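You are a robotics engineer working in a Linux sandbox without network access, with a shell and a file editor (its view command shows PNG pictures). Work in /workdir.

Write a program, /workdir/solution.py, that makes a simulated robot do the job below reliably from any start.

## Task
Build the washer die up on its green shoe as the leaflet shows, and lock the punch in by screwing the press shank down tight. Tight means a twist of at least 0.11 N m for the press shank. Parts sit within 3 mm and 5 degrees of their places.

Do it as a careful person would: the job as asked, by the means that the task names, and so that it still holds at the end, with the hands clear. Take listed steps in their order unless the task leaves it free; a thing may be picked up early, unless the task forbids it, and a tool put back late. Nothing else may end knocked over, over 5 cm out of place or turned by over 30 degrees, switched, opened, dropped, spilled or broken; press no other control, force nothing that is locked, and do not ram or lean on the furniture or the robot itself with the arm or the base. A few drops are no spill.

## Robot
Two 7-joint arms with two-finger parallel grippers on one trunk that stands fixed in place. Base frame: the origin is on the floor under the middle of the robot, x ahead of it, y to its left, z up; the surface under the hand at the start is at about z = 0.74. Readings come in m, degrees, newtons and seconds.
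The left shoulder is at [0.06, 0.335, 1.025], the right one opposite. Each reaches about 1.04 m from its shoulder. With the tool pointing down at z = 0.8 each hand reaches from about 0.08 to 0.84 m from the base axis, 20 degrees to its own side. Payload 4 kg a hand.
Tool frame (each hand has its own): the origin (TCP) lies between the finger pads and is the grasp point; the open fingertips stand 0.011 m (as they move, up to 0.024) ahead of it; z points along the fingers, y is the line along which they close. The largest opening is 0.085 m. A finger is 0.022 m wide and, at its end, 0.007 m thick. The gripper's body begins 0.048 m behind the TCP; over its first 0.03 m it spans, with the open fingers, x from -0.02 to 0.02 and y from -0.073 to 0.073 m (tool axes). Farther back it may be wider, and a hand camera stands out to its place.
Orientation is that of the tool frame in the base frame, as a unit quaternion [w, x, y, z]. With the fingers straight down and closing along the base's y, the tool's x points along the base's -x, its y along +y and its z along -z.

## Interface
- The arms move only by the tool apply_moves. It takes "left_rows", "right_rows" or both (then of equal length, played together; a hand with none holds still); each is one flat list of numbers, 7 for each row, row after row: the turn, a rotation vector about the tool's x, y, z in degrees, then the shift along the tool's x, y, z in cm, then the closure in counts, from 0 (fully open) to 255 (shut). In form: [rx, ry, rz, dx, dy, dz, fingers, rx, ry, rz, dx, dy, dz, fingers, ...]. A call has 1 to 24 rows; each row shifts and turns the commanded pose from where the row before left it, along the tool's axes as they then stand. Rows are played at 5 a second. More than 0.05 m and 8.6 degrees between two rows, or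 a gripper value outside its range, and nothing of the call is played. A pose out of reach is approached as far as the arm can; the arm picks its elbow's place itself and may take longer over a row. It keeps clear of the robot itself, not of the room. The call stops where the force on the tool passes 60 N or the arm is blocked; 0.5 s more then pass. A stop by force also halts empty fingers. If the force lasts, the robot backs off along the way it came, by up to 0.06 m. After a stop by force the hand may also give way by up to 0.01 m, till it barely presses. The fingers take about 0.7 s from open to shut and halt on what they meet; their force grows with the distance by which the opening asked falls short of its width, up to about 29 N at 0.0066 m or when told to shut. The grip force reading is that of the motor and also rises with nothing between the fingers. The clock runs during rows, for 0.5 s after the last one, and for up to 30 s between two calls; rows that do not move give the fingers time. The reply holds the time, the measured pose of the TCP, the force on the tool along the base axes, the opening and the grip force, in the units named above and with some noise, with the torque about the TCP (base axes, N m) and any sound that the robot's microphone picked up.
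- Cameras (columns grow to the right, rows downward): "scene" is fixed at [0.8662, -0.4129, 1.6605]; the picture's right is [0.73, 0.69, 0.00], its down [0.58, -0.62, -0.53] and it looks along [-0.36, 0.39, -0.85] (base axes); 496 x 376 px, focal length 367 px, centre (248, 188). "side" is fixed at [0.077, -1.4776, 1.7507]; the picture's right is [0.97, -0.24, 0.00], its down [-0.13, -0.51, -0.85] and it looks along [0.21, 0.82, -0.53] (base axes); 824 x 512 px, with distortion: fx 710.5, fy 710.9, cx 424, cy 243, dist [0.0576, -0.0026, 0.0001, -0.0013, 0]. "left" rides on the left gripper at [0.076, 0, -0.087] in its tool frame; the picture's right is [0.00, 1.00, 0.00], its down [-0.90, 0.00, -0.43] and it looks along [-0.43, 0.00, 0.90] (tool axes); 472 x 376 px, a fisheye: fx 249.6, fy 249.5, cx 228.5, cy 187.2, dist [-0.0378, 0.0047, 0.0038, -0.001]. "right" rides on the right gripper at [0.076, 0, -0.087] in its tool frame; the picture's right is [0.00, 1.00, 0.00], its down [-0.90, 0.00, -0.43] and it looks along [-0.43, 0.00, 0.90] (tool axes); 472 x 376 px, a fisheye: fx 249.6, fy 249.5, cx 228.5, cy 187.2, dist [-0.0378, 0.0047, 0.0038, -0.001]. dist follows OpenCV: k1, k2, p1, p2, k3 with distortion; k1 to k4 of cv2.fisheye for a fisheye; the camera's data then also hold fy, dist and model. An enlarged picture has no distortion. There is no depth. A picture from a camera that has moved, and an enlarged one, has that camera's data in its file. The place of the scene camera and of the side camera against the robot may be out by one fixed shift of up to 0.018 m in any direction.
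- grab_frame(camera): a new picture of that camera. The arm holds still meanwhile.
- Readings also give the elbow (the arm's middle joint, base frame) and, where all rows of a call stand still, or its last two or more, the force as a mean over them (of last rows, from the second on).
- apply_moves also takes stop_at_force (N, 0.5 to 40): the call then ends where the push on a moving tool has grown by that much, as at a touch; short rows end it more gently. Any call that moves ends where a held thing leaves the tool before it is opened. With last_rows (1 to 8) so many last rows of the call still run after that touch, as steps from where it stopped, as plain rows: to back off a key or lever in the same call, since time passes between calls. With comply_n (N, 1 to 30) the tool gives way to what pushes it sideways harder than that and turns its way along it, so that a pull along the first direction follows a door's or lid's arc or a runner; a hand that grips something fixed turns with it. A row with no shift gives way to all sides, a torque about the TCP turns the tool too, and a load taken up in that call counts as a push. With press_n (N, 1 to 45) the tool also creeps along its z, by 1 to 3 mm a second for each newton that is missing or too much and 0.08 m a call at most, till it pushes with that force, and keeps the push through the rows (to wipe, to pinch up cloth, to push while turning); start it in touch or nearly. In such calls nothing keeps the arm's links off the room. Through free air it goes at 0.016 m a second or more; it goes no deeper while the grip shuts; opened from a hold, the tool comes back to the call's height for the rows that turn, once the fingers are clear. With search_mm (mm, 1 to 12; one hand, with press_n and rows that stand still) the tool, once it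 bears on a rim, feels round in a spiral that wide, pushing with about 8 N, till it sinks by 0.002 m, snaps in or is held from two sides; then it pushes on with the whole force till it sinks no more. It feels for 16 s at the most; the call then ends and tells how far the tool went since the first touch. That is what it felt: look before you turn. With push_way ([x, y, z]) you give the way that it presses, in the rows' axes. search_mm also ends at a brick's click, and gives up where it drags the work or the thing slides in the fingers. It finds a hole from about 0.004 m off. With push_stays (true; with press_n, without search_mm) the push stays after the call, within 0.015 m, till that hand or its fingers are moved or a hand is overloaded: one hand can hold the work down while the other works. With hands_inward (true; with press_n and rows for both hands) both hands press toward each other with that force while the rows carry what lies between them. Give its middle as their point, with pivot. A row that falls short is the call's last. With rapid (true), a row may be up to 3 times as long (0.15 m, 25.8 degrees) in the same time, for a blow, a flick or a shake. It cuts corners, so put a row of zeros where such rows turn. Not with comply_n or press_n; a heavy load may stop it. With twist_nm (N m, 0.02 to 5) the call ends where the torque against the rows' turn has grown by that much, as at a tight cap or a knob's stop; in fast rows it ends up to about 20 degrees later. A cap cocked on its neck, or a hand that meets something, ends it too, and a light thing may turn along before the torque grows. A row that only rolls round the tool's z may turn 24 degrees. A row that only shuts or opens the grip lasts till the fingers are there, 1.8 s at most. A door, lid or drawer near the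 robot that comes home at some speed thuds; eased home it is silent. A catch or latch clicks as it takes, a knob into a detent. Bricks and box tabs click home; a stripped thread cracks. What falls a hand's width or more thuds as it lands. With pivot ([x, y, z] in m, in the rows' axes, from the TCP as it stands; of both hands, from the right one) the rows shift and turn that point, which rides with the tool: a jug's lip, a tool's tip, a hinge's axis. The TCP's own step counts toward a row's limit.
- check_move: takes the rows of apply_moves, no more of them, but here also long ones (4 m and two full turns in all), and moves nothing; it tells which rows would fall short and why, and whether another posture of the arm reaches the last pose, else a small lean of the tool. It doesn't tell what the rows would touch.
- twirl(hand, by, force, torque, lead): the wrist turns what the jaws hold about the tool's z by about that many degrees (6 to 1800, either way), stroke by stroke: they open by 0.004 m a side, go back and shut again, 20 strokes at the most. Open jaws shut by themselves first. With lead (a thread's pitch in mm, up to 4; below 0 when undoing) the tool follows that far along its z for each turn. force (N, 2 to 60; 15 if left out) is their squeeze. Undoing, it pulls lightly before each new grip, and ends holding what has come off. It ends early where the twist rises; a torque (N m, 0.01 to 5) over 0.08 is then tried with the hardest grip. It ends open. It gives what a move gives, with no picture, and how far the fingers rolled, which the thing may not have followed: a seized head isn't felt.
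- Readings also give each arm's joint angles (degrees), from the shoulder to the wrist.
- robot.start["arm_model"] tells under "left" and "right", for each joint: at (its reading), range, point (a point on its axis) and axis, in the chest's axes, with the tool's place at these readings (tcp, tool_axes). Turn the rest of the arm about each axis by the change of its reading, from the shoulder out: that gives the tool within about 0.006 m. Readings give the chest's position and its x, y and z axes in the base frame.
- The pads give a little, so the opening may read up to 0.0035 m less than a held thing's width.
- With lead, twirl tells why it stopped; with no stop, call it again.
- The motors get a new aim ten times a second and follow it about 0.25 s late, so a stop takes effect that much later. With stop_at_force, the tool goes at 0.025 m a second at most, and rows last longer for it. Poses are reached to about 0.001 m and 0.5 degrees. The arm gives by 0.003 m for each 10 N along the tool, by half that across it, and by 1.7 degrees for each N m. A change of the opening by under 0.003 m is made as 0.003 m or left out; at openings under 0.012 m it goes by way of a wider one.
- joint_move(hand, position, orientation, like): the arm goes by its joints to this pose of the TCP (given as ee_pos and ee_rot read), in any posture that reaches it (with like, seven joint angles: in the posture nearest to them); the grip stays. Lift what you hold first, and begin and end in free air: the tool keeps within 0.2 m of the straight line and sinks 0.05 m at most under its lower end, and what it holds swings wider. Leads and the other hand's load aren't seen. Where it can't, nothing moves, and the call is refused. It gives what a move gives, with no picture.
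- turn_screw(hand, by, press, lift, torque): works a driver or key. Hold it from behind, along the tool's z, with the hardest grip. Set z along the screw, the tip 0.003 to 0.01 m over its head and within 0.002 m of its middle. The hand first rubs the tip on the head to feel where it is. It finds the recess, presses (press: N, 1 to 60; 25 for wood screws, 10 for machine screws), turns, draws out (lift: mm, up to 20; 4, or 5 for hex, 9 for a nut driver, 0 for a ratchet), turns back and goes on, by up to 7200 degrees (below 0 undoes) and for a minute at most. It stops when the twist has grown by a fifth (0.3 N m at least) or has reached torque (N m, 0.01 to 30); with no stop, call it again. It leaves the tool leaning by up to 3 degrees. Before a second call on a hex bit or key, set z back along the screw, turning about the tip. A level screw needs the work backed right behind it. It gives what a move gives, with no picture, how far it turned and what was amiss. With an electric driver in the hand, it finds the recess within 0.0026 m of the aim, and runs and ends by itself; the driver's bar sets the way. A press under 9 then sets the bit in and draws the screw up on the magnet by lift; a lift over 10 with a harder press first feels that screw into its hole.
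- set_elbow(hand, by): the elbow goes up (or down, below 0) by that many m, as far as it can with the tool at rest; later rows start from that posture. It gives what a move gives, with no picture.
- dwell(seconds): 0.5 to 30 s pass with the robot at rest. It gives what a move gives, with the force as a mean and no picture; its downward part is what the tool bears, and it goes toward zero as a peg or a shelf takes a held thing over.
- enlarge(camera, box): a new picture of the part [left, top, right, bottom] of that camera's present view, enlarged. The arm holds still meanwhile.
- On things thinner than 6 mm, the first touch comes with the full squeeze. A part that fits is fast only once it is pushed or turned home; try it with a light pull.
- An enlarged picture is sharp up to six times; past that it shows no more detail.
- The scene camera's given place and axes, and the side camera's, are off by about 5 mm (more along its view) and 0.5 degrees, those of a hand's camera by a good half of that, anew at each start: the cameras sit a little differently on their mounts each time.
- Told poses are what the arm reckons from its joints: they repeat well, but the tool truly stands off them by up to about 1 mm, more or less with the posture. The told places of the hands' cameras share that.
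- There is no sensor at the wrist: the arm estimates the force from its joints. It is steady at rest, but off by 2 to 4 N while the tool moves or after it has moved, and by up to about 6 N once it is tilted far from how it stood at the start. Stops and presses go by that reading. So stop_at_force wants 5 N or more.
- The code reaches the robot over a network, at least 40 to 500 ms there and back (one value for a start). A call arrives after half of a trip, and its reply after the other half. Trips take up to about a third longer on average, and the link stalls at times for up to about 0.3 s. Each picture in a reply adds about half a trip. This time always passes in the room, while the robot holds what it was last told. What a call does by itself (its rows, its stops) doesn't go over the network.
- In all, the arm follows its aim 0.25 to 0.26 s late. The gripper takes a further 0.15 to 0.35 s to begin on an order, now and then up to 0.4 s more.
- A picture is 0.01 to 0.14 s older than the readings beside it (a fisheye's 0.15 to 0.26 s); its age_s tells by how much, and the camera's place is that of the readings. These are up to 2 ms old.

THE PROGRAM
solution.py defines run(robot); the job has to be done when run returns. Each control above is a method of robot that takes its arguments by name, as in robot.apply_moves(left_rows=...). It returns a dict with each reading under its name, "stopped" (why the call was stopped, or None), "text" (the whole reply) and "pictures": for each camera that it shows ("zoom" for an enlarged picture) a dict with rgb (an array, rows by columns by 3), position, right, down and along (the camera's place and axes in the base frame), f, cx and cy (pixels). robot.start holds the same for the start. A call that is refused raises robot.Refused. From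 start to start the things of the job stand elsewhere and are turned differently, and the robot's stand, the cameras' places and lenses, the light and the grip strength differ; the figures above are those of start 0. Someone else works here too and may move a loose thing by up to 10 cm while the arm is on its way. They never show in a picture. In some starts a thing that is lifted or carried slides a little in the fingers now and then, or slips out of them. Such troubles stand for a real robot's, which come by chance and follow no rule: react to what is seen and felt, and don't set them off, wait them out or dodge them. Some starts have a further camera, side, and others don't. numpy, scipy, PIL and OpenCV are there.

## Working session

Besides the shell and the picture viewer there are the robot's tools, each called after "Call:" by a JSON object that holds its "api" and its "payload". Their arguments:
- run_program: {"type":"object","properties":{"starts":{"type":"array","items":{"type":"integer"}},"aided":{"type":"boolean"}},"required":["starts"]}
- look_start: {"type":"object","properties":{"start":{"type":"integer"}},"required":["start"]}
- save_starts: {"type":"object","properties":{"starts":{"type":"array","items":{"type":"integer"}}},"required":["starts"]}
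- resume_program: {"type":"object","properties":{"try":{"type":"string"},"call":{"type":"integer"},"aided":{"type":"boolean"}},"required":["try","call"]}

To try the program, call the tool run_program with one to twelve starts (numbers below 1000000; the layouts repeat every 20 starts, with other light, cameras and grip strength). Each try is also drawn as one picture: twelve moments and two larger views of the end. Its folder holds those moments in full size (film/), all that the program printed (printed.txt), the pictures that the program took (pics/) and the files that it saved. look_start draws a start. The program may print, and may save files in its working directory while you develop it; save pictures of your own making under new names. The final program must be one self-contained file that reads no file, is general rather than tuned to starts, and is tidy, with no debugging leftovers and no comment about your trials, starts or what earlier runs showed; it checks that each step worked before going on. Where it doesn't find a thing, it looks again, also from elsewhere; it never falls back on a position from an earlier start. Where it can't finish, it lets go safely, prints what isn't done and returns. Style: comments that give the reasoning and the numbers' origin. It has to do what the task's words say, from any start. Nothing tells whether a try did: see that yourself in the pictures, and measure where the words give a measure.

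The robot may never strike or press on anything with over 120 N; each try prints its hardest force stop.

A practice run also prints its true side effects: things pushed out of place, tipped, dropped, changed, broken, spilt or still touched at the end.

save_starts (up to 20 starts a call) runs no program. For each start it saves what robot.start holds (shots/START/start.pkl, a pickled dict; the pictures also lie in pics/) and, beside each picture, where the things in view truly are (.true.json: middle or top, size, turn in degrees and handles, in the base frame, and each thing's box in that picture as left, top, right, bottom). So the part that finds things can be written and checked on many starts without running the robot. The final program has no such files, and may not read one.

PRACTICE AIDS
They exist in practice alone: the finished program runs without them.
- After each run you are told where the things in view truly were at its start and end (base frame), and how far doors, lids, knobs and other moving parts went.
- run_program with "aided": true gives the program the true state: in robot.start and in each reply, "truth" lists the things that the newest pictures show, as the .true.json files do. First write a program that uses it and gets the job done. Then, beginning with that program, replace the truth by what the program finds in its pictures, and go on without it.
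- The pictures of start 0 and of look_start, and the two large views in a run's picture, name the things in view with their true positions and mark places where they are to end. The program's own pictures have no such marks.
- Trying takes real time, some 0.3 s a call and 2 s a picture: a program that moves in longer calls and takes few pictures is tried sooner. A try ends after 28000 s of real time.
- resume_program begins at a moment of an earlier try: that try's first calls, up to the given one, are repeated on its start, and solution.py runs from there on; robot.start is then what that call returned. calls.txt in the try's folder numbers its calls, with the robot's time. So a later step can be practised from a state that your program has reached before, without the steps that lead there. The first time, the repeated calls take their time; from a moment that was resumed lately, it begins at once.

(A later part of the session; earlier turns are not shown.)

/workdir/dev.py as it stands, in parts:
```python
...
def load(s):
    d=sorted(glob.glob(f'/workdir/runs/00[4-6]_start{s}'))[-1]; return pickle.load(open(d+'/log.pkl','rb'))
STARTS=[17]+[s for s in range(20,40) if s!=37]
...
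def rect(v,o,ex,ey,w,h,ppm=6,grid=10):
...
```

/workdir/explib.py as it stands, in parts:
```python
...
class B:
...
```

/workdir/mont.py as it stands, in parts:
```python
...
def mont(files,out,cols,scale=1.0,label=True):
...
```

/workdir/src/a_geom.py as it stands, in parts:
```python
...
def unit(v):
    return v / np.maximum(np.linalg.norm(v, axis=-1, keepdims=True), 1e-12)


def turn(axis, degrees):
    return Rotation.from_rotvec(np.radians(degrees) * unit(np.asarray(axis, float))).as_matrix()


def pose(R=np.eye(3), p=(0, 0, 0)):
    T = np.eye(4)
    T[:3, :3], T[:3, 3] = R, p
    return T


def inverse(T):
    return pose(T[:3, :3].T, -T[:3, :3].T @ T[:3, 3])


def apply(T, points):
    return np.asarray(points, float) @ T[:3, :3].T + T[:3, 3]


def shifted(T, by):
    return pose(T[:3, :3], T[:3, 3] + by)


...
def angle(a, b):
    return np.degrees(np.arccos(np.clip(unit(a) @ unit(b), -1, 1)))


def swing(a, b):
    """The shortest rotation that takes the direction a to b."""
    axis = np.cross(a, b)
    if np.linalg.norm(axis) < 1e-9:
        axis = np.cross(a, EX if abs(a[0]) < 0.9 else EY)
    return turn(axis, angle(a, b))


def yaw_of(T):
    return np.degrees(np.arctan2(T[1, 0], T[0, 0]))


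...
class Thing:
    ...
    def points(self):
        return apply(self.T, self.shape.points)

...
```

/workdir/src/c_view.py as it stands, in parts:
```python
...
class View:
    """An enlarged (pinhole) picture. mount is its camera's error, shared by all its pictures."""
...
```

View /workdir/start0/pics/000_scene.png

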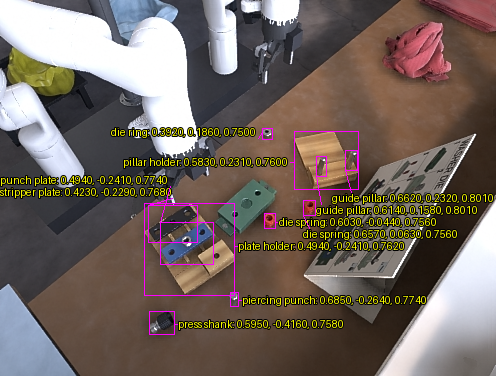

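```bash
cd /workdir; python3 -c "
import pickle
L=pickle.load(open('runs/005_start20/log.pkl','rb'))
for t in L[-1]['T']: print(t)
s=L[-1]['start']; print({k:v for k,v in s.items() if k not in('truth',)})
"; cat mont.py showlog.py; ls runs/005_start20
```

```text
{'name': 'guide pillar', 'centre': [0.662, 0.232, 0.801], 'size': [0.016, 0.016, 0.102], 'yaw': -123.0, 'tilt': 0, 'foot_top_z': [0.75, 0.852]}
{'name': 'die spring', 'centre': [0.603, -0.044, 0.756], 'size': [0.03, 0.03, 0.032], 'yaw': 11.0, 'tilt': 0, 'foot_top_z': [0.74, 0.772]}
{'name': 'guide pillar', 'centre': [0.614, 0.158, 0.801], 'size': [0.016, 0.016, 0.102], 'yaw': -123.0, 'tilt': 0, 'foot_top_z': [0.75, 0.852]}
{'name': 'die spring', 'centre': [0.657, 0.063, 0.756], 'size': [0.03, 0.03, 0.032], 'yaw': -88.0, 'tilt': 0, 'foot_top_z': [0.74, 0.772]}
{'name': 'die ring', 'centre': [0.392, 0.186, 0.75], 'size': [0.03, 0.03, 0.02], 'yaw': 41.0, 'tilt': 0, 'foot_top_z': [0.74, 0.76]}
{'name': 'stripper plate', 'centre': [0.423, -0.229, 0.768], 'size': [0.128, 0.04, 0.01], 'yaw': -100.0, 'tilt': 0, 'foot_top_z': [0.763, 0.773]}
{'name': 'punch plate', 'centre': [0.494, -0.241, 0.774], 'size': [0.132, 0.044, 0.022], 'yaw': -100.0, 'tilt': 0, 'foot_top_z': [0.763, 0.785]}
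{'name': 'piercing punch', 'centre': [0.685, -0.264, 0.774], 'size': [0.018, 0.018, 0.069], 'yaw': -111.0, 'tilt': 0, 'foot_top_z': [0.74, 0.809]}
{'name': 'press shank', 'centre': [0.595, -0.416, 0.758], 'size': [0.036, 0.036, 0.05], 'yaw': -109.0, 'tilt': 103, 'foot_top_z': [0.734, 0.781]}
{'name': 'plate holder', 'centre': [0.494, -0.241, 0.762], 'size': [0.148, 0.208, 0.044], 'yaw': -100.0, 'tilt': 0, 'foot_top_z': [0.74, 0.784]}
{'name': 'pillar holder', 'centre': [0.583, 0.231, 0.76], 'size': [0.132, 0.184, 0.04], 'yaw': -123.0, 'tilt': 0, 'foot_top_z': [0.74, 0.78]}
{'name': 'washer die leaflet', 'centre': [0.841, 0.123, 0.873], 'size': [0.42, 0.193, 0.265], 'yaw': -85.0, 'tilt': 0, 'foot_top_z': [0.74, 1.005]}
{'stopped': None, 'text': 'time_s: 0.0\nleft_ee_pos: [0.4157, 0.1966, 1.0821]\nleft_ee_rot: [0.0, -0.001, 1.0, 0.0]\nleft_contact_force: [0.0, 0.0, 0.0]\nleft_ft_torque: [0.0, 0.0, 0.0]\nleft_finger_gap: 0.0851\nleft_grasp_force: 0.1\nleft_joint angles: [-2.5, 11.4, -28.3, 88.6, 5.4, 81.4, 153.8]\nleft_elbow: [0.1391, 0.34, 1.4378]\nright_ee_pos: [0.4897, -0.2359, 1.0601]\nright_ee_rot: [0.001, 0.0, 1.0, 0.0]\nright_contact_force: [0.0, 0.0, 0.0]\nright_ft_torque: [0.0, 0.0, 0.0]\nright_finger_gap: 0.0851\nright_grasp_force: 0.0\nright_joint angles: [-27.2, 31.7, -67.4, 80.7, 29.1, 86.4, 141.3]\nright_elbow: [0.2479, -0.4371, 1.3861]\nchest position: [-0.0001, 0.0, 1.0248]\nchest axes: [[1.0, 0.0004, 0.0], [-0.0004, 1.0, 0.0], [0.0, 0.0, 1.0]]', 'time_s': 0.0, 'left_ee_pos': [0.4157, 0.1966, 1.0821], 'left_ee_rot': [0.0, -0.001, 1.0, 0.0], 'left_contact_force': [0.0, 0.0, 0.0], 'left_ft_torque': [0.0, 0.0, 0.0], 'left_finger_gap': 0.0851, 'left_grasp_force': 0.1, 'left_joint angles': [-2.5, 11.4, -28.3, 88.6, 5.4, 81.4, 153.8], 'left_elbow': [0.1391, 0.34,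 1.4378], 'right_ee_pos': [0.4897, -0.2359, 1.0601], 'right_ee_rot': [0.001, 0.0, 1.0, 0.0], 'right_contact_force': [0.0, 0.0, 0.0], 'right_ft_torque': [0.0, 0.0, 0.0], 'right_finger_gap': 0.0851, 'right_grasp_force': 0.0, 'right_joint angles': [-27.2, 31.7, -67.4, 80.7, 29.1, 86.4, 141.3], 'right_elbow': [0.2479, -0.4371, 1.3861], 'chest position': [-0.0001, 0.0, 1.0248], 'chest axes': [[1.0, 0.0004, 0.0], [-0.0004, 1.0, 0.0], [0.0, 0.0, 1.0]], 'arm_model': {'left': {'at': [-2.52, 11.37, -28.29, 88.57, 5.39, 81.42, 153.83], 'range': [[-175.0, 175.0], [-126.0, 126.0], [-175.0, 175.0], [2.0, 145.0], [-175.0, 175.0], [-117.0, 117.0], [-175.0, 175.0]], 'point': [[0.06, 0.33, -0.1284], [0.0598, 0.3354, 0.0], [0.1009, 0.3436, 0.2063], [0.1396, 0.3396, 0.4131], [0.322, 0.2432, 0.3826], [0.4159, 0.1969, 0.3668], [0.4159, 0.1967, 0.1994]], 'axis': [[0.0, 0.0, -1.0], [-0.0439, 0.999, 0.0], [0.1969, 0.0087, 0.9804], [0.4255, 0.9001, -0.0934], [0.8879, -0.4352, -0.1491], [0.4401, 0.898, -0.0004], [-0.0001, -0.0004, -1.0]], 'slides': [False, False, False, False, False, False, False], 'tcp': [0.4158, 0.1966, 0.0573], 'tool_axes': [[-1.0, -0.0012, 0.0001], [-0.0012, 1.0, -0.0004], [-0.0001, -0.0004, -1.0]]}, 'right': {'at': [-27.23, 31.71, -67.44, 80.71, 29.11, 86.39, 141.28], 'range': [[-175.0, 175.0], [-126.0, 126.0], [-175.0, 175.0], [2.0, 145.0], [-175.0, 175.0], [-117.0, 117.0], [-175.0, 175.0]], 'point': [[0.06, -0.33, -0.1284], [0.0575, -0.3348, 0.0], [0.153, -0.3911, 0.179], [0.2479, -0.4372, 0.361], [0.4069, -0.3026, 0.3513], [0.4893, -0.2364, 0.3447], [0.4894, -0.2361, 0.1773]], 'axis': [[0.0, 0.0, 1.0], [0.4576, 0.8892, 0.0], [-0.4674, 0.2405, -0.8507], [-0.523, 0.7006, 0.4854], [-0.7788, -0.6242, 0.0617], [-0.6254, 0.7803, -0.0002], [-0.0011, -0.0006, 1.0]], 'slides': [False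, False, False, False, False, False, False], 'tcp': [0.4896, -0.236, 0.0352], 'tool_axes': [[-1.0, 0.0002, -0.0011], [0.0002, 1.0, 0.0006], [0.0011, 0.0006, -1.0]]}}}
import sys,cv2,numpy as np
def mont(files,out,cols,scale=1.0,label=True):
    ims=[cv2.imread(f) if isinstance(f,str) else f for f in files]
    ims=[cv2.resize(i,None,fx=scale,fy=scale,interpolation=cv2.INTER_AREA if scale<1 else cv2.INTER_CUBIC) for i in ims]
    h=max(i.shape[0] for i in ims);w=max(i.shape[1] for i in ims)
    rows=(len(ims)+cols-1)//cols
    M=np.zeros((rows*h,cols*w,3),np.uint8)
    for k,i in enumerate(ims):
        r,c=divmod(k,cols);M[r*h:r*h+i.shape[0],c*w:c*w+i.shape[1]]=i
        if label: cv2.putText(M,str(files[k])[-28:] if isinstance(files[k],str) else str(k),(c*w+3,r*h+12),0,0.4,(0,255,255),1)
    cv2.imwrite(out,M)
if __name__=='__main__':
    mont(sys.argv[4:],sys.argv[1],int(sys.argv[2]),float(sys.argv[3]))
import sys,pickle,cv2
from mont import mont
ims=[]
for d in sys.argv[4].split(','):
    L=pickle.load(open(d+'/log.pkl','rb'))
    for i,l in enumerate(L):
        if 'pic' in l and any(t in l['tag'] for t in sys.argv[5].split(',')):
            im=l['pic']['rgb'][...,::-1].copy(); cv2.putText(im,f"{d[-7:]} {i} {l['tag']}",(3,14),0,.5,(0,255,255)); ims.append(im)
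mont(ims,sys.argv[1],int(sys.argv[2]),float(sys.argv[3]),False)
calls.txt
film
film.png
log.pkl
pics
printed.txt
solution.py
```

```bash
cd /workdir; ls v | head -80; ls runs/002_start16/pics runs/003_start0/pics | head -80
```

```text
a.png
b.png
runs/002_start16/pics:
000_left.json
000_left.png
000_right.json
000_right.png
000_scene.json
000_scene.png
000_side.json
000_side.png
001_zoom.json
001_zoom.png
002_zoom.json
002_zoom.png
003_zoom.json
003_zoom.png
004_zoom.json
004_zoom.png
005_zoom.json
005_zoom.png
006_zoom.json
006_zoom.png
007_zoom.json
007_zoom.png
008_zoom.json
008_zoom.png
009_zoom.json
009_zoom.png
010_zoom.json
010_zoom.png

runs/003_start0/pics:
000_left.json
000_left.png
000_right.json
000_right.png
000_scene.json
000_scene.png
000_side.json
000_side.png
003_zoom.json
003_zoom.png
006_zoom.json
006_zoom.png
009_zoom.json
009_zoom.png
011_zoom.json
011_zoom.png
013_zoom.json
013_zoom.png
016_zoom.json
016_zoom.png
017_zoom.json
017_zoom.png
018_zoom.json
018_zoom.png
020_zoom.json
020_zoom.png
021_zoom.json
021_zoom.png
022_zoom.json
022_zoom.png
025_zoom.json
025_zoom.png
027_zoom.json
027_zoom.png
030_zoom.json
030_zoom.png
032_zoom.json
032_zoom.png
035_zoom.json
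035_zoom.png
037_zoom.json
037_zoom.png
040_zoom.json
040_zoom.png
042_zoom.json
042_zoom.png
046_zoom.json
046_zoom.png
048_zoom.json
```

```bash
cd /workdir; python3 mont.py v/a.png 4 0.6 runs/002_start16/pics/0*_zoom.png
```

```text
(no output)
```

View /workdir/v/a.png

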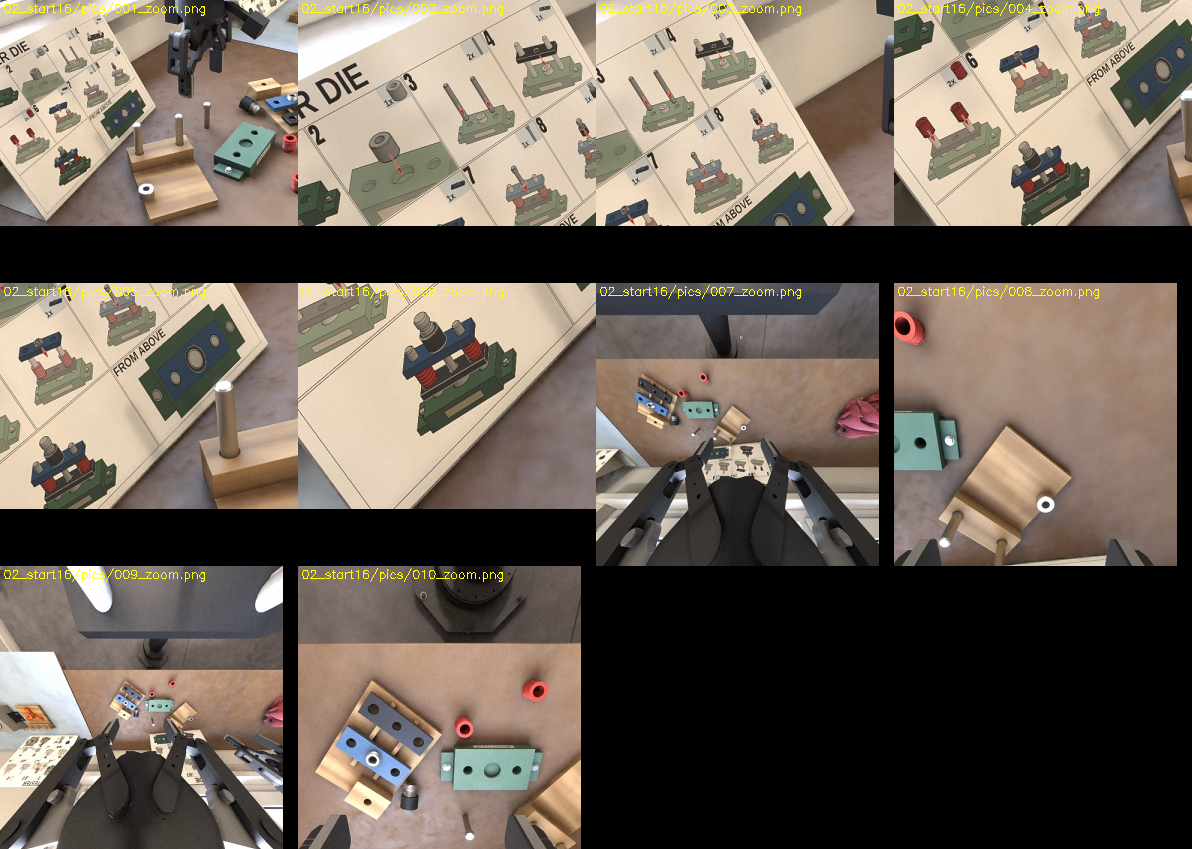

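```bash
cd /workdir; python3 - <<'E'
import pickle,numpy as np,json
np.set_printoptions(precision=1,suppress=True,linewidth=170)
C=pickle.load(open('cal.pkl','rb'))
for s in sorted(C): print(s,C[s]['left'][1][:3,3],C[s]['right'][1][:3,3])
st=pickle.load(open('shots/0/start.pkl','rb'))
print({k:(v if k!='rgb' else v.shape) for k,v in st['pictures']['left'].items()})
E
cat > src/e_arm.py <<'E'
# ---------------------------------------------------------------- the arms

DOWN = np.diag([-1.0, 1.0, -1.0])       # fingers down, hand camera on the robot's side
UPPER_ARM, FOREARM, HAND = 420.8, 314.4, 309.5      # from arm_model: shoulder, elbow, wrist, TCP
FULL_GAP = 85.0


def facing(yaw=0.0, pitch=0.0):
    """Fingers down, then pitched about the closing line (above 0 raises the camera), then yawed."""
    return turn(EZ, yaw) @ DOWN @ turn(EY, -pitch)


def yaw_and_lean(R):
    """Splits a tool's orientation into a yaw, and a lean (rotation vector) from fingers down."""
    upright = swing(R[:, 2], -EZ) @ R
    return yaw_of(upright @ DOWN), Rotation.from_matrix(upright.T @ R).as_rotvec()


class Arm:
    """One arm with its gripper and camera. readings is shared by both arms."""

    def __init__(self, robot, side, readings):
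        self.robot, self.side, self.readings = robot, side, readings
        self.sign = 1 if side == "left" else -1
        self.shoulder = 1000 * (np.array(readings["chest position"]) + readings["arm_model"][side]["point"][1])
        self.closure = 0
        self.mount = np.zeros(6)
        self.lens = robot.start["pictures"][side]
        self.camera = inverse(self.T) @ View(self.lens, self.mount).told

    def call(self, control, **arguments):
        reply = getattr(self.robot, control)(**arguments)
        self.readings.update(reply)
        return reply

    @property
    def T(self):
        w, x, y, z = self.readings[self.side + "_ee_rot"]
        return pose(Rotation.from_quat([x, y, z, w]).as_matrix(), 1000 * np.array(self.readings[self.side + "_ee_pos"]))

    @property
    def gap(self):
        return 1000 * self.readings[self.side + "_finger_gap"]

    @property
    def force(self):
        return np.array(self.readings[self.side + "_contact_force"])

    def posture(self, T):
        """Roughly, with the elbow up: the wrist's distance from the shoulder, its bend and its roll."""
        wrist = T[:3, 3] - HAND * T[:3, 2] - self.shoulder
        far = np.linalg.norm(wrist)
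        along = (far ** 2 + UPPER_ARM ** 2 - FOREARM ** 2) / (2 * far)
        way = wrist / far
        up = unit(EZ + [0, 0.2 * self.sign, 0])     # the arm holds its elbow a little outward
        elbow = along * way + np.sqrt(max(UPPER_ARM ** 2 - along ** 2, 0)) * unit(up - (up @ way) * way)
        forearm = unit(wrist - elbow) @ T[:3, :3]
        return far, angle(forearm, EZ), np.degrees(np.arctan2(-forearm[1], forearm[0]))

    def between(self, A, B, stride, sweep):
        """Poses from A to B, at most stride mm and sweep degrees apart.

        The hand turns the long way round where the short one would pass the wrist's end stop.
        """
        (yaw_a, lean_a), (yaw_b, lean_b) = yaw_and_lean(A[:3, :3]), yaw_and_lean(B[:3, :3])
        by = (yaw_b - yaw_a + 180) % 360 - 180

        def at(t, by):
            lean = Rotation.from_rotvec(lean_a + t * (lean_b - lean_a)).as_matrix()
            return pose(facing(yaw_a + t * by) @ lean, A[:3, 3] + t * (B[:3, 3] - A[:3, 3]))

        rolls = np.unwrap([self.posture(at(t, by))[2] for t in np.linspace(0, 1, 7)], period=360)
        rolls += 360 * round((self.roll_near(A) - rolls[0]) / 360)
        if abs(rolls[-1]) > 200:
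            by -= 360 * np.sign(rolls[-1])
        degrees = np.hypot(by, np.degrees(np.linalg.norm(lean_b - lean_a)))
        n = int(max(1, np.ceil(np.linalg.norm(B[:3, 3] - A[:3, 3]) / stride), np.ceil(degrees / sweep)))
        return [at((k + 1) / n, by) for k in range(n)]
E
```

```text
17 [575.9 100.7 739.3] [574.6  99.8 740. ]
20 [525.5 -50.3 738.4] [525.5 -49.8 739.9]
21 [575.9  51.7 739.1] [575.7  51.3 740.1]
22 [574.8 -99.9 739.2] [575.1 -99.6 740.8]
23 [424.6 -49.  739.7] [424.8 -50.2 740.3]
24 [525.1   0.5 738.9] [524.2   0.7 739. ]
25 [425.5  -0.2 738.9] [425.8  -0.  740.6]
26 [575.4  50.7 738.9] [574.8  49.9 739.9]
27 [424.   -0.1 738.9] [424.3  -0.6 739.1]
28 [474.8  51.6 738.5] [474.9  50.6 739.7]
29 [474.5  -0.7 739.1] [475.3  -0.2 739.1]
30 [474.4   0.1 739.2] [475.5  -0.3 739.9]
31 [425.4  50.1 739.4] [425.7  50.8 741.2]
32 [475.6  50.7 739.6] [474.2  50.2 740.3]
33 [424.7 -50.7 739.2] [423.4 -50.9 740.6]
34 [423.8 -99.9 739.2] [425.6 -99.7 740.3]
35 [524.5 -49.4 738.9] [525.4 -50.6 740.2]
36 [525.  -48.9 739.2] [525.3 -50.1 740.4]
38 [426.    3.  740.1] [425.6  -0.6 741.1]
39 [513.8 -50.4 738.8] [511.  -49.8 741.8]
{'position': array([0.4, 0.1, 1.1]), 'right': array([0., 1., 0.]), 'down': array([ 0.9, -0. ,  0.4]), 'along': array([ 0.4,  0. , -0.9]), 'f': 249.6, 'cx': 228.5, 'cy': 187.2, 'fy': 249.5, 'dist': array([-0.,  0.,  0., -0.]), 'model': 'fisheye', 'age_s': 0.211, 'rgb': (376, 472, 3)}
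```

```bash
cd /workdir; ls src; cat src/e_arm.py | tail -30
```

```text
a_geom.py
b_shapes.py
c_view.py
d_search.py
e_arm.py
    def posture(self, T):
        """Roughly, with the elbow up: the wrist's distance from the shoulder, its bend and its roll."""
        wrist = T[:3, 3] - HAND * T[:3, 2] - self.shoulder
        far = np.linalg.norm(wrist)
        along = (far ** 2 + UPPER_ARM ** 2 - FOREARM ** 2) / (2 * far)
        way = wrist / far
        up = unit(EZ + [0, 0.2 * self.sign, 0])     # the arm holds its elbow a little outward
        elbow = along * way + np.sqrt(max(UPPER_ARM ** 2 - along ** 2, 0)) * unit(up - (up @ way) * way)
        forearm = unit(wrist - elbow) @ T[:3, :3]
        return far, angle(forearm, EZ), np.degrees(np.arctan2(-forearm[1], forearm[0]))

    def between(self, A, B, stride, sweep):
        """Poses from A to B, at most stride mm and sweep degrees apart.

        The hand turns the long way round where the short one would pass the wrist's end stop.
        """
        (yaw_a, lean_a), (yaw_b, lean_b) = yaw_and_lean(A[:3, :3]), yaw_and_lean(B[:3, :3])
        by = (yaw_b - yaw_a + 180) % 360 - 180

        def at(t, by):
            lean = Rotation.from_rotvec(lean_a + t * (lean_b - lean_a)).as_matrix()
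            return pose(facing(yaw_a + t * by) @ lean, A[:3, 3] + t * (B[:3, 3] - A[:3, 3]))

        rolls = np.unwrap([self.posture(at(t, by))[2] for t in np.linspace(0, 1, 7)], period=360)
        rolls += 360 * round((self.roll_near(A) - rolls[0]) / 360)
        if abs(rolls[-1]) > 200:
            by -= 360 * np.sign(rolls[-1])
        degrees = np.hypot(by, np.degrees(np.linalg.norm(lean_b - lean_a)))
        n = int(max(1, np.ceil(np.linalg.norm(B[:3, 3] - A[:3, 3]) / stride), np.ceil(degrees / sweep)))
        return [at((k + 1) / n, by) for k in range(n)]
```

```bash
cd /workdir; cat > src/e_arm.py <<'E'
# ---------------------------------------------------------------- the arms

DOWN = np.diag([-1.0, 1.0, -1.0])       # fingers down, hand camera on the robot's side
UPPER_ARM, FOREARM, HAND = 420.8, 314.4, 309.5      # from arm_model: shoulder, elbow, wrist, TCP
OPEN = 85.0


def facing(yaw=0.0, pitch=0.0):
    """Fingers down, then pitched about the closing line (above 0 raises the camera), then yawed."""
    return turn(EZ, yaw) @ DOWN @ turn(EY, pitch)


def yaw_and_lean(R):
    """Splits a tool's orientation into a yaw and a lean (a rotation vector) from fingers down."""
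    upright = swing(R[:, 2], -EZ) @ R
    return yaw_of(upright @ DOWN), Rotation.from_matrix(upright.T @ R).as_rotvec()


class Arm:
    """One arm with its gripper and its camera. Both arms share one dict of readings."""

    def __init__(self, robot, side, readings):
        self.robot, self.side, self.readings = robot, side, readings
        self.sign = 1 if side == "left" else -1
        self.shoulder = 1000 * np.add(readings["chest position"], readings["arm_model"][side]["point"][1])
        self.closure = 0
        self.mount = np.zeros(6)
        self.lens = robot.start["pictures"][side]
        self.camera = inverse(self.T) @ View(self.lens, self.mount).told

    def call(self, control, **arguments):
        reply = getattr(self.robot, control)(**arguments)
        self.readings.update(reply)
        return reply

    @property
    def T(self):
        w, x, y, z = self.readings[self.side + "_ee_rot"]
        position = 1000 * np.array(self.readings[self.side + "_ee_pos"])
        return pose(Rotation.from_quat([x, y, z, w]).as_matrix(), position)

    @property
    def gap(self):
        return 1000 * self.readings[self.side + "_finger_gap"]

    @property
    def force(self):
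        return np.array(self.readings[self.side + "_contact_force"])

    @property
    def joints(self):
        return self.readings[self.side + "_joint angles"]

    def posture(self, T):
        """Roughly, with the elbow up: the wrist's distance from the shoulder, its bend and its roll."""
        wrist = T[:3, 3] - HAND * T[:3, 2] - self.shoulder
        far = np.linalg.norm(wrist)
        along = (far ** 2 + UPPER_ARM ** 2 - FOREARM ** 2) / (2 * far)
        way = wrist / far
        up = unit(EZ + [0, 0.2 * self.sign, 0])     # the arm holds its elbow a little outward
        elbow = along * way + np.sqrt(max(UPPER_ARM ** 2 - along ** 2, 0)) * unit(up - (up @ way) * way)
        forearm = unit(wrist - elbow) @ T[:3, :3]
        return far, angle(forearm, EZ), np.degrees(np.arctan2(-forearm[1], forearm[0]))

    def route(self, stations, stride=40.0, sweep=8.0):
        """Poses from the present one through the stations, at most stride mm and sweep degrees apart.

        The hand yaws the long way round where the short one would pass the wrist's end stop.
        """
        poses, roll = [self.T], self.joints[6]
        for B in stations:
            A = poses[-1]
            (yaw_a, lean_a), (yaw_b, lean_b) = yaw_and_lean(A[:3, :3]), yaw_and_lean(B[:3, :3])

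            def at(t, by):
                lean = Rotation.from_rotvec(lean_a + t * (lean_b - lean_a)).as_matrix()
                return pose(facing(yaw_a + t * by) @ lean, A[:3, 3] + t * (B[:3, 3] - A[:3, 3]))

            by = (yaw_b - yaw_a + 180) % 360 - 180
            rolls = np.unwrap([roll] + [self.posture(at(t, by))[2] for t in np.linspace(0, 1, 7)], period=360)
            roll = rolls[-1]
            # The joint ends at 175 degrees; the arm wins some 25 more by swinging its elbow.
            if abs(roll) > 200 and abs(roll - rolls[1]) > 5:
                by, roll = by + 360 * np.sign(roll), roll - 360 * np.sign(roll)
            degrees = np.hypot(by, np.degrees(np.linalg.norm(lean_b - lean_a)))
            n = int(max(1, np.ceil(np.linalg.norm(B[:3, 3] - A[:3, 3]) / stride), np.ceil(degrees / sweep)))
            poses += [at((k + 1) / n, by) for k in range(n)]
        return poses

    def rows(self, poses):
        steps = [inverse(A) @ B for A, B in zip(poses, poses[1:])]
        return [float(x) for S in steps
                for x in (*Rotation.from_matrix(S[:3, :3]).as_rotvec(degrees=True), *S[:3, 3] / 10, self.closure)]

    def play(self, poses, **options):
        """Moves through poses (the first is the present one); gives the reason if that was cut short."""
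        for k in range(0, len(poses) - 1, 24):
            stopped = self.call("apply_moves", **{self.side + "_rows": self.rows(poses[k:k + 25])}, **options)["stopped"]
            if stopped:
                return stopped

    def go(self, *stations, stride=40.0, **options):
        return self.play(self.route(stations, stride), **options)

    def can_reach(self, *stations):
        rows = self.rows(self.route(stations, 400.0, 60.0))
        return "every row is in reach" in self.robot.check_move(**{self.side + "_rows": rows})["text"]

    def rest(self, seconds=0.6):
        self.call("dwell", seconds=seconds)

    def set_gap(self, gap):
        # Measured: the gap falls by 0.334 mm a count.
        self.closure = int(np.clip(round((OPEN - gap) / 0.334), 0, 255))
        self.play([self.T] * 2)

    def look(self, points, margin=0.0):
        """An enlarged picture of the part of the camera's view that holds the points."""
        v = apply(inverse(self.T @ self.camera), points)
        theta = np.arccos(unit(v)[:, 2])
        f, centre = self.lens["f"], [self.lens["cx"], self.lens["cy"]]
        pixels = unit(v[:, :2]) * (f * theta * (1 + self.lens["dist"][0] * theta ** 2))[:, None] + centre
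        size = np.array(self.lens["rgb"].shape[1::-1])
        # A box under 80 pixels shows no more detail; one over 240 is too wide for a flat picture.
        half = np.clip(np.ptp(pixels, axis=0).max() / 2 + margin * f / np.linalg.norm(v, axis=1).mean(), 40, 120)
        middle = np.clip((pixels.min(0) + pixels.max(0)) / 2, half, size - half)
        box = [int(x) for x in np.r_[middle - half, middle + half]]
        return View(self.robot.enlarge(camera=self.side, box=box)["pictures"]["zoom"], self.mount)
E
cat > build.py <<'E'
import sys,glob
parts=[open(f).read().rstrip('\n') for f in sorted(glob.glob('/workdir/src/[a-y]_*.py'))]
for extra in sys.argv[1:]: parts.append(open(extra).read().rstrip('\n'))
open('/workdir/solution.py','w').write('\n\n\n'.join(parts)+'\n')
E
python3 - <<'E'
from dev import *
class R: pass
for s in (20,22,34):
    L=load(s); st=L[-1]['start']; st['pictures']=pickle.load(open('shots/0/start.pkl','rb'))['pictures']; r=R(); r.start=st
    A={h:Arm(r,h,dict(st)) for h in('left','right')}
    for l in L[:-1]:
        if 'q' in l: print(l['h'],np.array(A[l['h']].posture(pose(l['pose'][1],l['pose'][0]*1000))),l['q'])
E
```

```text
left [630.34  71.89 135.34] [18.0, 54.5, -50.4, 62.4, 39.7, 79.1, 117.9]
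left [490.12  44.6   94.78] [28.4, 37.8, -42.5, 97.5, 60.0, 56.9, 81.1]
left [618.17  68.2   86.1 ] [11.6, 51.8, -43.8, 66.1, 24.3, 70.9, 70.6]
left [738.46 118.19  29.82] [41.5, 71.3, -22.2, 3.3, 25.5, 116.2, 29.2]
left [624.5   70.82 -45.69] [31.1, 46.1, -17.4, 64.9, 13.3, 70.8, -47.9]
right [ 582.3    65.2  -140.51] [2.2, 54.0, -63.8, 75.9, 47.9, 78.1, 115.1]
right [424.22  37.67 -94.74] [9.0, 35.3, -56.6, 110.8, 67.2, 55.2, 78.1]
right [579.69  64.38 -93.19] [-4.0, 51.3, -56.0, 76.5, 32.5, 70.2, 70.1]
right [712.76 106.1  -20.62] [30.9, 60.2, -30.1, 30.6, 30.0, 106.7, 15.2]
right [577.97  65.35  40.41] [18.5, 40.5, -24.4, 77.7, 17.2, 66.0, -45.1]
left [700.52  85.43 136.92] [28.3, 64.0, -48.4, 36.3, 42.2, 89.8, 125.7]
left [560.09  50.14 103.01] [31.8, 45.7, -41.5, 81.7, 59.5, 62.3, 89.1]
left [686.07  80.07  83.76] [20.7, 61.3, -43.1, 42.8, 27.4, 82.2, 72.4]
left [738.74 109.26  53.36] [38.9, 73.2, -31.8, 2.0, 30.2, 107.8, 53.1]
left [694.21  83.78 -44.18] [33.8, 58.5, -22.7, 40.0, 19.6, 83.9, -48.2]
right [ 597.85   67.25 -147.79] [-3.6, 55.3, -62.7, 71.8, 48.0, 79.5, 124.1]
right [ 423.26   33.79 -104.8 ] [-2.5, 35.3, -57.2, 111.0, 68.0, 50.6, 87.9]
right [606.24  69.27 -99.21] [-8.2, 53.6, -54.6, 69.6, 32.7, 74.7, 78.7]
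right [721.29 108.71 -27.99] [25.7, 62.5, -29.5, 25.2, 31.7, 108.7, 23.5]
right [592.81  66.97  32.61] [11.1, 42.6, -25.2, 74.0, 18.5, 67.6, -37.5]
left [604.11  68.01 124.89] [26.1, 51.7, -51.3, 69.8, 39.0, 75.9, 104.8]
left [496.91  49.86  85.7 ] [43.3, 37.9, -40.9, 96.1, 57.0, 62.2, 71.1]
left [576.22  60.57  76.4 ] [19.0, 46.5, -44.1, 77.2, 23.9, 63.5, 58.4]
left [737.24 121.43  12.36] [51.2, 69.4, -7.8, 6.4, 9.6, 117.7, 12.2]
left [597.7   66.82 -56.52] [50.7, 41.0, 1.0, 72.8, -0.5, 66.1, -50.0]
right [ 477.12   54.07 -138.06] [-11.8, 51.5, -79.0, 99.9, 52.6, 74.8, 100.7]
right [332.17  35.77 -81.28] [0.1, 30.9, -73.6, 128.0, 69.2, 58.3, 62.6]
right [478.97  54.11 -94.63] [-19.7, 46.8, -70.2, 99.6, 37.9, 63.9, 60.2]
right [611.43  87.05 -14.16] [18.3, 45.7, -43.2, 68.5, 30.7, 91.8, 0.7]
right [472.91  54.17  42.91] [8.9, 29.0, -33.1, 101.5, 18.3, 55.2, -49.7]
```

```bash
cd /workdir; python3 - <<'E'
from dev import *
D=[]
for s in STARTS:
    L=load(s)
    for l in L[:-1]:
        if 'q' in l: D.append((1 if l['h']=='left' else -1,pose(l['pose'][1],l['pose'][0]*1000),l['q']))
for k in (0.2,0.5,0.7,0.9,1.1):
  for kx in (0,-.3,.3):
    E=[]
    for sg,T,q in D:
        wrist=T[:3,3]-HAND*T[:3,2]-[60,335*sg,1025];far=np.linalg.norm(wrist);along=(far**2+UPPER_ARM**2-FOREARM**2)/(2*far);way=wrist/far
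        up=unit(EZ+[kx,k*sg,0]);el=along*way+np.sqrt(max(UPPER_ARM**2-along**2,0))*unit(up-(up@way)*way);f=unit(wrist-el)@T[:3,:3]
        E.append((angle(f,EZ)-q[5],np.degrees(np.arctan2(-f[1],f[0]))*sg-q[6]))
    E=np.array(E);print(k,kx,E.mean(0),E.std(0),np.abs(E).max(0))
E
```

```text
0.2 0 [-7.26 25.19] [10.95 60.12] [ 58.63 315.1 ]
0.2 -0.3 [-8.84 34.  ] [12.37 60.76] [ 60.43 320.6 ]
0.2 0.3 [-3.96 17.07] [ 9.94 59.83] [ 55.1 309.2]
0.5 0 [-4.89 17.69] [ 9.84 59.31] [ 53.54 307.16]
0.5 -0.3 [-7.68 25.14] [11.14 59.51] [ 57.07 312.21]
0.5 0.3 [-0.99 11.35] [ 9.2  59.32] [ 48.85 302.32]
0.7 0 [-3.09 14.  ] [ 9.28 59.09] [ 49.91 303.18]
0.7 -0.3 [-6.3  20.43] [10.4  59.11] [ 53.95 307.63]
0.7 0.3 [0.87 8.69] [ 8.87 59.22] [ 45.14 299.1 ]
0.9 0 [-1.32 11.12] [ 8.87 59.01] [ 46.54 300.08]
0.9 -0.3 [-4.73 16.62] [ 9.78 58.91] [ 50.73 303.91]
0.9 0.3 [2.54 6.66] [ 8.66 59.19] [ 41.95 296.68]
1.1 0 [0.33 8.87] [ 8.59 59.  ] [ 43.56 297.68]
1.1 -0.3 [-3.11 13.56] [ 9.29 58.83] [ 47.67 300.94]
1.1 0.3 [4.01 5.09] [ 8.52 59.2 ] [ 39.25 294.84]
```

```bash
cd /workdir; python3 - <<'E'
import re
s=open('src/e_arm.py').read()
s=s.replace("def facing(yaw=0.0, pitch=0.0):","def facing(yaw=0.0, pitch=0.0):")
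s=s.replace("up = unit(EZ + [0, 0.2 * self.sign, 0])     # the arm holds its elbow a little outward","up = unit(EZ + [0, 0.8 * self.sign, 0])     # the arm holds its elbow up and outward")
s=s.replace("poses, roll = [self.T], self.joints[6]","poses, roll = [self.T], self.sign * self.joints[6]")
open('src/e_arm.py','w').write(s)
E
cat > exp.py <<'E'
import pickle
def run(robot):
    rd=dict(robot.start); L,R=Arm(robot,'left',rd),Arm(robot,'right',rd)
    log=[]
    L.go(pose(facing(),[400,420,1070]))
    sp=robot.start['pictures'].get('side')
    eye=np.array(sp['position'])*1000
    P=np.array([450,-300,900.]); d=unit(P-eye)
    # profile: tool y along the line of sight
    for name,gap in (('y',85),('x',85),('x',30),('x',14)):
        z=unit(-EZ-(-EZ@d)*d)
        Rm=np.c_[np.cross(d,z),d,z] if name=='y' else np.c_[-d,np.cross(z,-d),z]
        print(R.go(pose(Rm,P)));R.set_gap(gap);R.rest()
        v=apply(inverse(View(sp,np.zeros(6)).told),P-130*z);u=v[:2]/v[2]*sp['f']+[sp['cx'],sp['cy']]
        r=robot.enlarge(camera='side',box=[int(u[0]-130),int(u[1]-90),int(u[0]+130),int(u[1]+90)])
        log.append(dict(pic=r['pictures']['zoom'],T=R.T,gap=R.gap,name=name))
    pickle.dump(log,open('log.pkl','wb'))
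    for T in (pose(facing(),[900,-300,900]),pose(facing(0,-70),[450,-300,900]),pose(facing(0,70),[450,-300,900]),pose(facing(),[300,300,900])):
        print(robot.check_move(right_rows=R.rows(R.route([T],400,60)))['text'])
E
python3 build.py exp.py
```

```text
(no output)
```

Call:
{"api": "run_program", "payload": {"starts": [0], "aided": true}}

```text
start 0: the program ran to its end; ended at 23 s after 21 calls; force stops 0; side effects: none; picture: runs/007_start0/film.png
truly, at the start (base frame, m): guide pillar middle [0.662, 0.232, 0.801], turned -123.0 degrees; die spring middle [0.603, -0.044, 0.756], turned 11.0 degrees; guide pillar middle [0.614, 0.158, 0.801], turned -123.0 degrees; die spring middle [0.657, 0.063, 0.756], turned -88.0 degrees; die ring middle [0.392, 0.186, 0.75], turned 41.0 degrees; stripper plate middle [0.423, -0.229, 0.768], turned -100.0 degrees; punch plate middle [0.494, -0.241, 0.774], turned -100.0 degrees; piercing punch middle [0.685, -0.264, 0.774], turned -111.0 degrees; press shank middle [0.595, -0.416, 0.758], turned -109.0 degrees; plate holder middle [0.494, -0.241, 0.762], turned -100.0 degrees; pillar holder middle [0.583, 0.231, 0.76], turned -123.0 degrees
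truly, at the end (base frame, m): guide pillar middle [0.662, 0.232, 0.801], turned -123.0 degrees; die spring middle [0.603, -0.044, 0.756], turned 11.0 degrees; guide pillar middle [0.614, 0.158, 0.801], turned -123.0 degrees; die spring middle [0.657, 0.063, 0.756], turned -88.0 degrees; die ring middle [0.392, 0.186, 0.75], turned 41.0 degrees; stripper plate middle [0.423, -0.229, 0.768], turned -100.0 degrees; punch plate middle [0.494, -0.241, 0.774], turned -100.0 degrees; piercing punch middle [0.685, -0.264, 0.774], turned -111.0 degrees; press shank middle [0.595, -0.416, 0.758], turned -109.0 degrees; plate holder middle [0.494, -0.241, 0.762], turned -100.0 degrees; pillar holder middle [0.583, 0.231, 0.76], turned -123.0 degrees
None
None
None
None
right hand would fall short: row 1, 2 (row 1: joint 6, 7 at its end (1 is at the shoulder); short by 0.226 m and 40.0 degrees; no clear posture reaches the last pose from here)
right hand would fall short: row 3 (row 3: joint 4 at its end (1 is at the shoulder); short by 0.0 m and 36.0 degrees; no clear posture reaches the last pose from here; it does with the tool turned by [-10.0, 0.0, -28.0] degrees about the base axes)
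right hand would fall short: row 2 (row 2: joint 6, 7 at its end (1 is at the shoulder); short by 0.002 m and 39.0 degrees; no clear posture reaches the last pose from here; it does with the tool turned by [0.0, -15.0, 0.0] degrees about the base axes)
every row is in reach
```

```bash
cd /workdir; cat > t5.py <<'E'
from dev import *
L=pickle.load(open('runs/007_start0/log.pkl','rb'))
ims=[]
for l in L:
    v=View(l['pic'],np.zeros(6));T=l['T'];print(T,l['gap'])
    ex=T[:3,0] if l['name']=='y' else T[:3,1]
    ims.append(rect(v,T[:3,3]-120*T[:3,2],ex,T[:3,2],260,320,ppm=2.3,grid=20))
mont(ims,'v/a.png',2,1.0)
E
python3 t5.py
```

```text
[[  -0.95    0.25   -0.17  449.3 ]
 [   0.3     0.78   -0.54 -299.6 ]
 [  -0.     -0.57   -0.82  900.1 ]
 [   0.      0.      0.      1.  ]] 85.2
[[  -0.25   -0.95   -0.17  449.7 ]
 [  -0.79    0.31   -0.54 -299.8 ]
 [   0.57    0.     -0.82  899.6 ]
 [   0.      0.      0.      1.  ]] 85.2
[[  -0.25   -0.95   -0.17  449.9 ]
 [  -0.79    0.31   -0.54 -300.4 ]
 [   0.57    0.     -0.82  900.1 ]
 [   0.      0.      0.      1.  ]] 30.3
[[  -0.24   -0.96   -0.17  449.9 ]
 [  -0.79    0.3    -0.54 -300.3 ]
 [   0.57    0.     -0.82  900.1 ]
 [   0.      0.      0.      1.  ]] 14.4
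```

View /workdir/v/a.png

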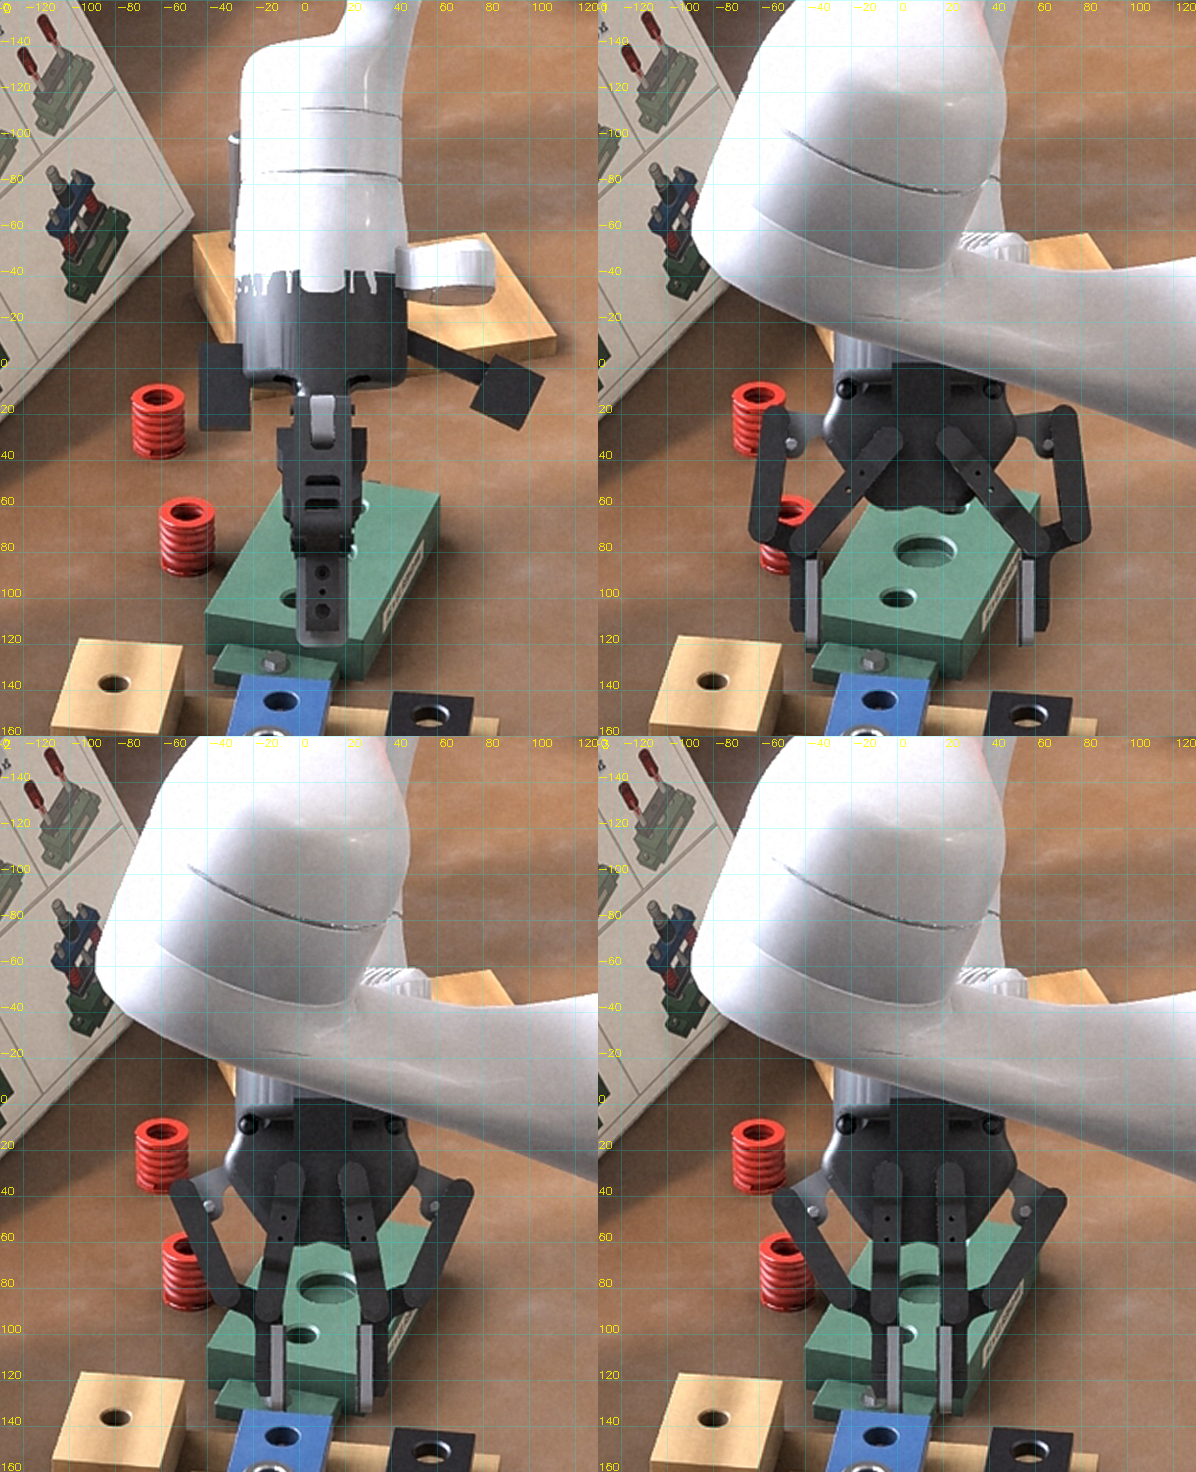

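```bash
cd /workdir; cat > exp.py <<'E'
import pickle
np.set_printoptions(precision=1,suppress=True,linewidth=170)
LOG=[]
def tip(gap): return 24.2-(57.15-np.sqrt(57.15**2-(gap/2-5.2)**2))
def shot(a,p,r,tag):
    v=a.look([p],r); t=a.robot.enlarge(camera='scene',box=[150,120,330,290]).get('truth') if tag.endswith('!') else None
    LOG.append(dict(tag=tag,h=a.side,pic=dict(rgb=v.rgb,position=v.told[:3,3]/1000,right=v.told[:3,0],down=v.told[:3,1],along=v.told[:3,2],f=v.f,cx=v.c[0]+.5,cy=v.c[1]+.5),T=a.T,gap=a.gap))
    pickle.dump(LOG,open('log.pkl','wb'))
    if t: print('   truth',[(x['name'],x['centre'],x['tilt'],x['foot_top_z']) for x in t if np.hypot(x['centre'][0]-.525,x['centre'][1]+.05)<.06])
def st(a,tag,s=None): print(tag,'p',a.T[:3,3],'F',a.force,'tq',a.readings[a.side+'_ft_torque'],'gap %.1f'%a.gap,a.readings[a.side+'_grasp_force'],s,flush=True)
def settle(a,T):
    for k in range(2):
        a.go(T);a.rest()
def job(a,name,src,w,hold,yaw,dst,yaw2,top,depth):
    """src: foot of part; hold: fingertip height above the foot; dst: xy; top: z at which the foot meets the mouth"""
    print('==',name)
    h=hold+tip(w)
    G=pose(facing(yaw),np.add(src,[0,0,h]))
    a.set_gap(w+16);a.go(shifted(a.T,[0,0,max(0,930-a.T[2,3])]),pose(G[:3,:3],[*src[:2],930]));settle(a,shifted(G,[0,0,50]))
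    st(a,'hover');s=a.go(G,stride=10);a.rest();st(a,'down',s);shot(a,np.add(src,[0,0,hold]),45 if 'plate' not in name else 80,name+' pre')
    a.set_gap(0);a.rest();st(a,'grip');shot(a,np.add(src,[0,0,hold]),45 if 'plate' not in name else 80,name+' held')
    s=a.go(shifted(G,[0,0,35]),stride=5);st(a,'lift',s)
    s=a.go(pose(G[:3,:3],[*src[:2],875+h]),pose(facing(yaw2),[*dst,875+h]));st(a,'carried',s)
    D=pose(facing(yaw2),[*dst,top+h+5]);settle(a,D);st(a,'above');shot(a,[*dst,top+5],45 if 'plate' not in name else 80,name+' above')
    for z in np.arange(top-3,top-depth-6,-6.):
        s=a.go(pose(D[:3,:3],[*dst,z+h]),stride=1.2,stop_at_force=12);st(a,'  foot %.1f'%(a.T[2,3]-h),s)
        if s: break
    a.rest();st(a,'rest foot %.1f'%(a.T[2,3]-h))
    a.set_gap(w+10);a.rest();st(a,'open');a.go(shifted(a.T,[0,0,40]),stride=10);a.go(shifted(a.T,[0,0,max(0,930-a.T[2,3])]));a.rest();shot(a,[525,-50,790],85,name+' done!')
def run(robot):
    rd=dict(robot.start); L,R=Arm(robot,'left',rd),Arm(robot,'right',rd)
    R.go(pose(facing(),[400,-450,1070]))
    job(L,'ring',[392,186,740],30,13,0,[525,-50],0,766,20)
    job(L,'pillar1',[662,232,750],16,75,57,[525,-96],0,766,26)
    job(L,'pillar2',[614,158,750],16,75,57,[525,-4],0,766,26)
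    L.go(pose(facing(),[400,420,1070]))
    job(R,'stripper plate',[423,-229,763],40,0,-100,[525,-50],-90,846,80)
E
python3 build.py exp.py
```

```text
(no output)
```

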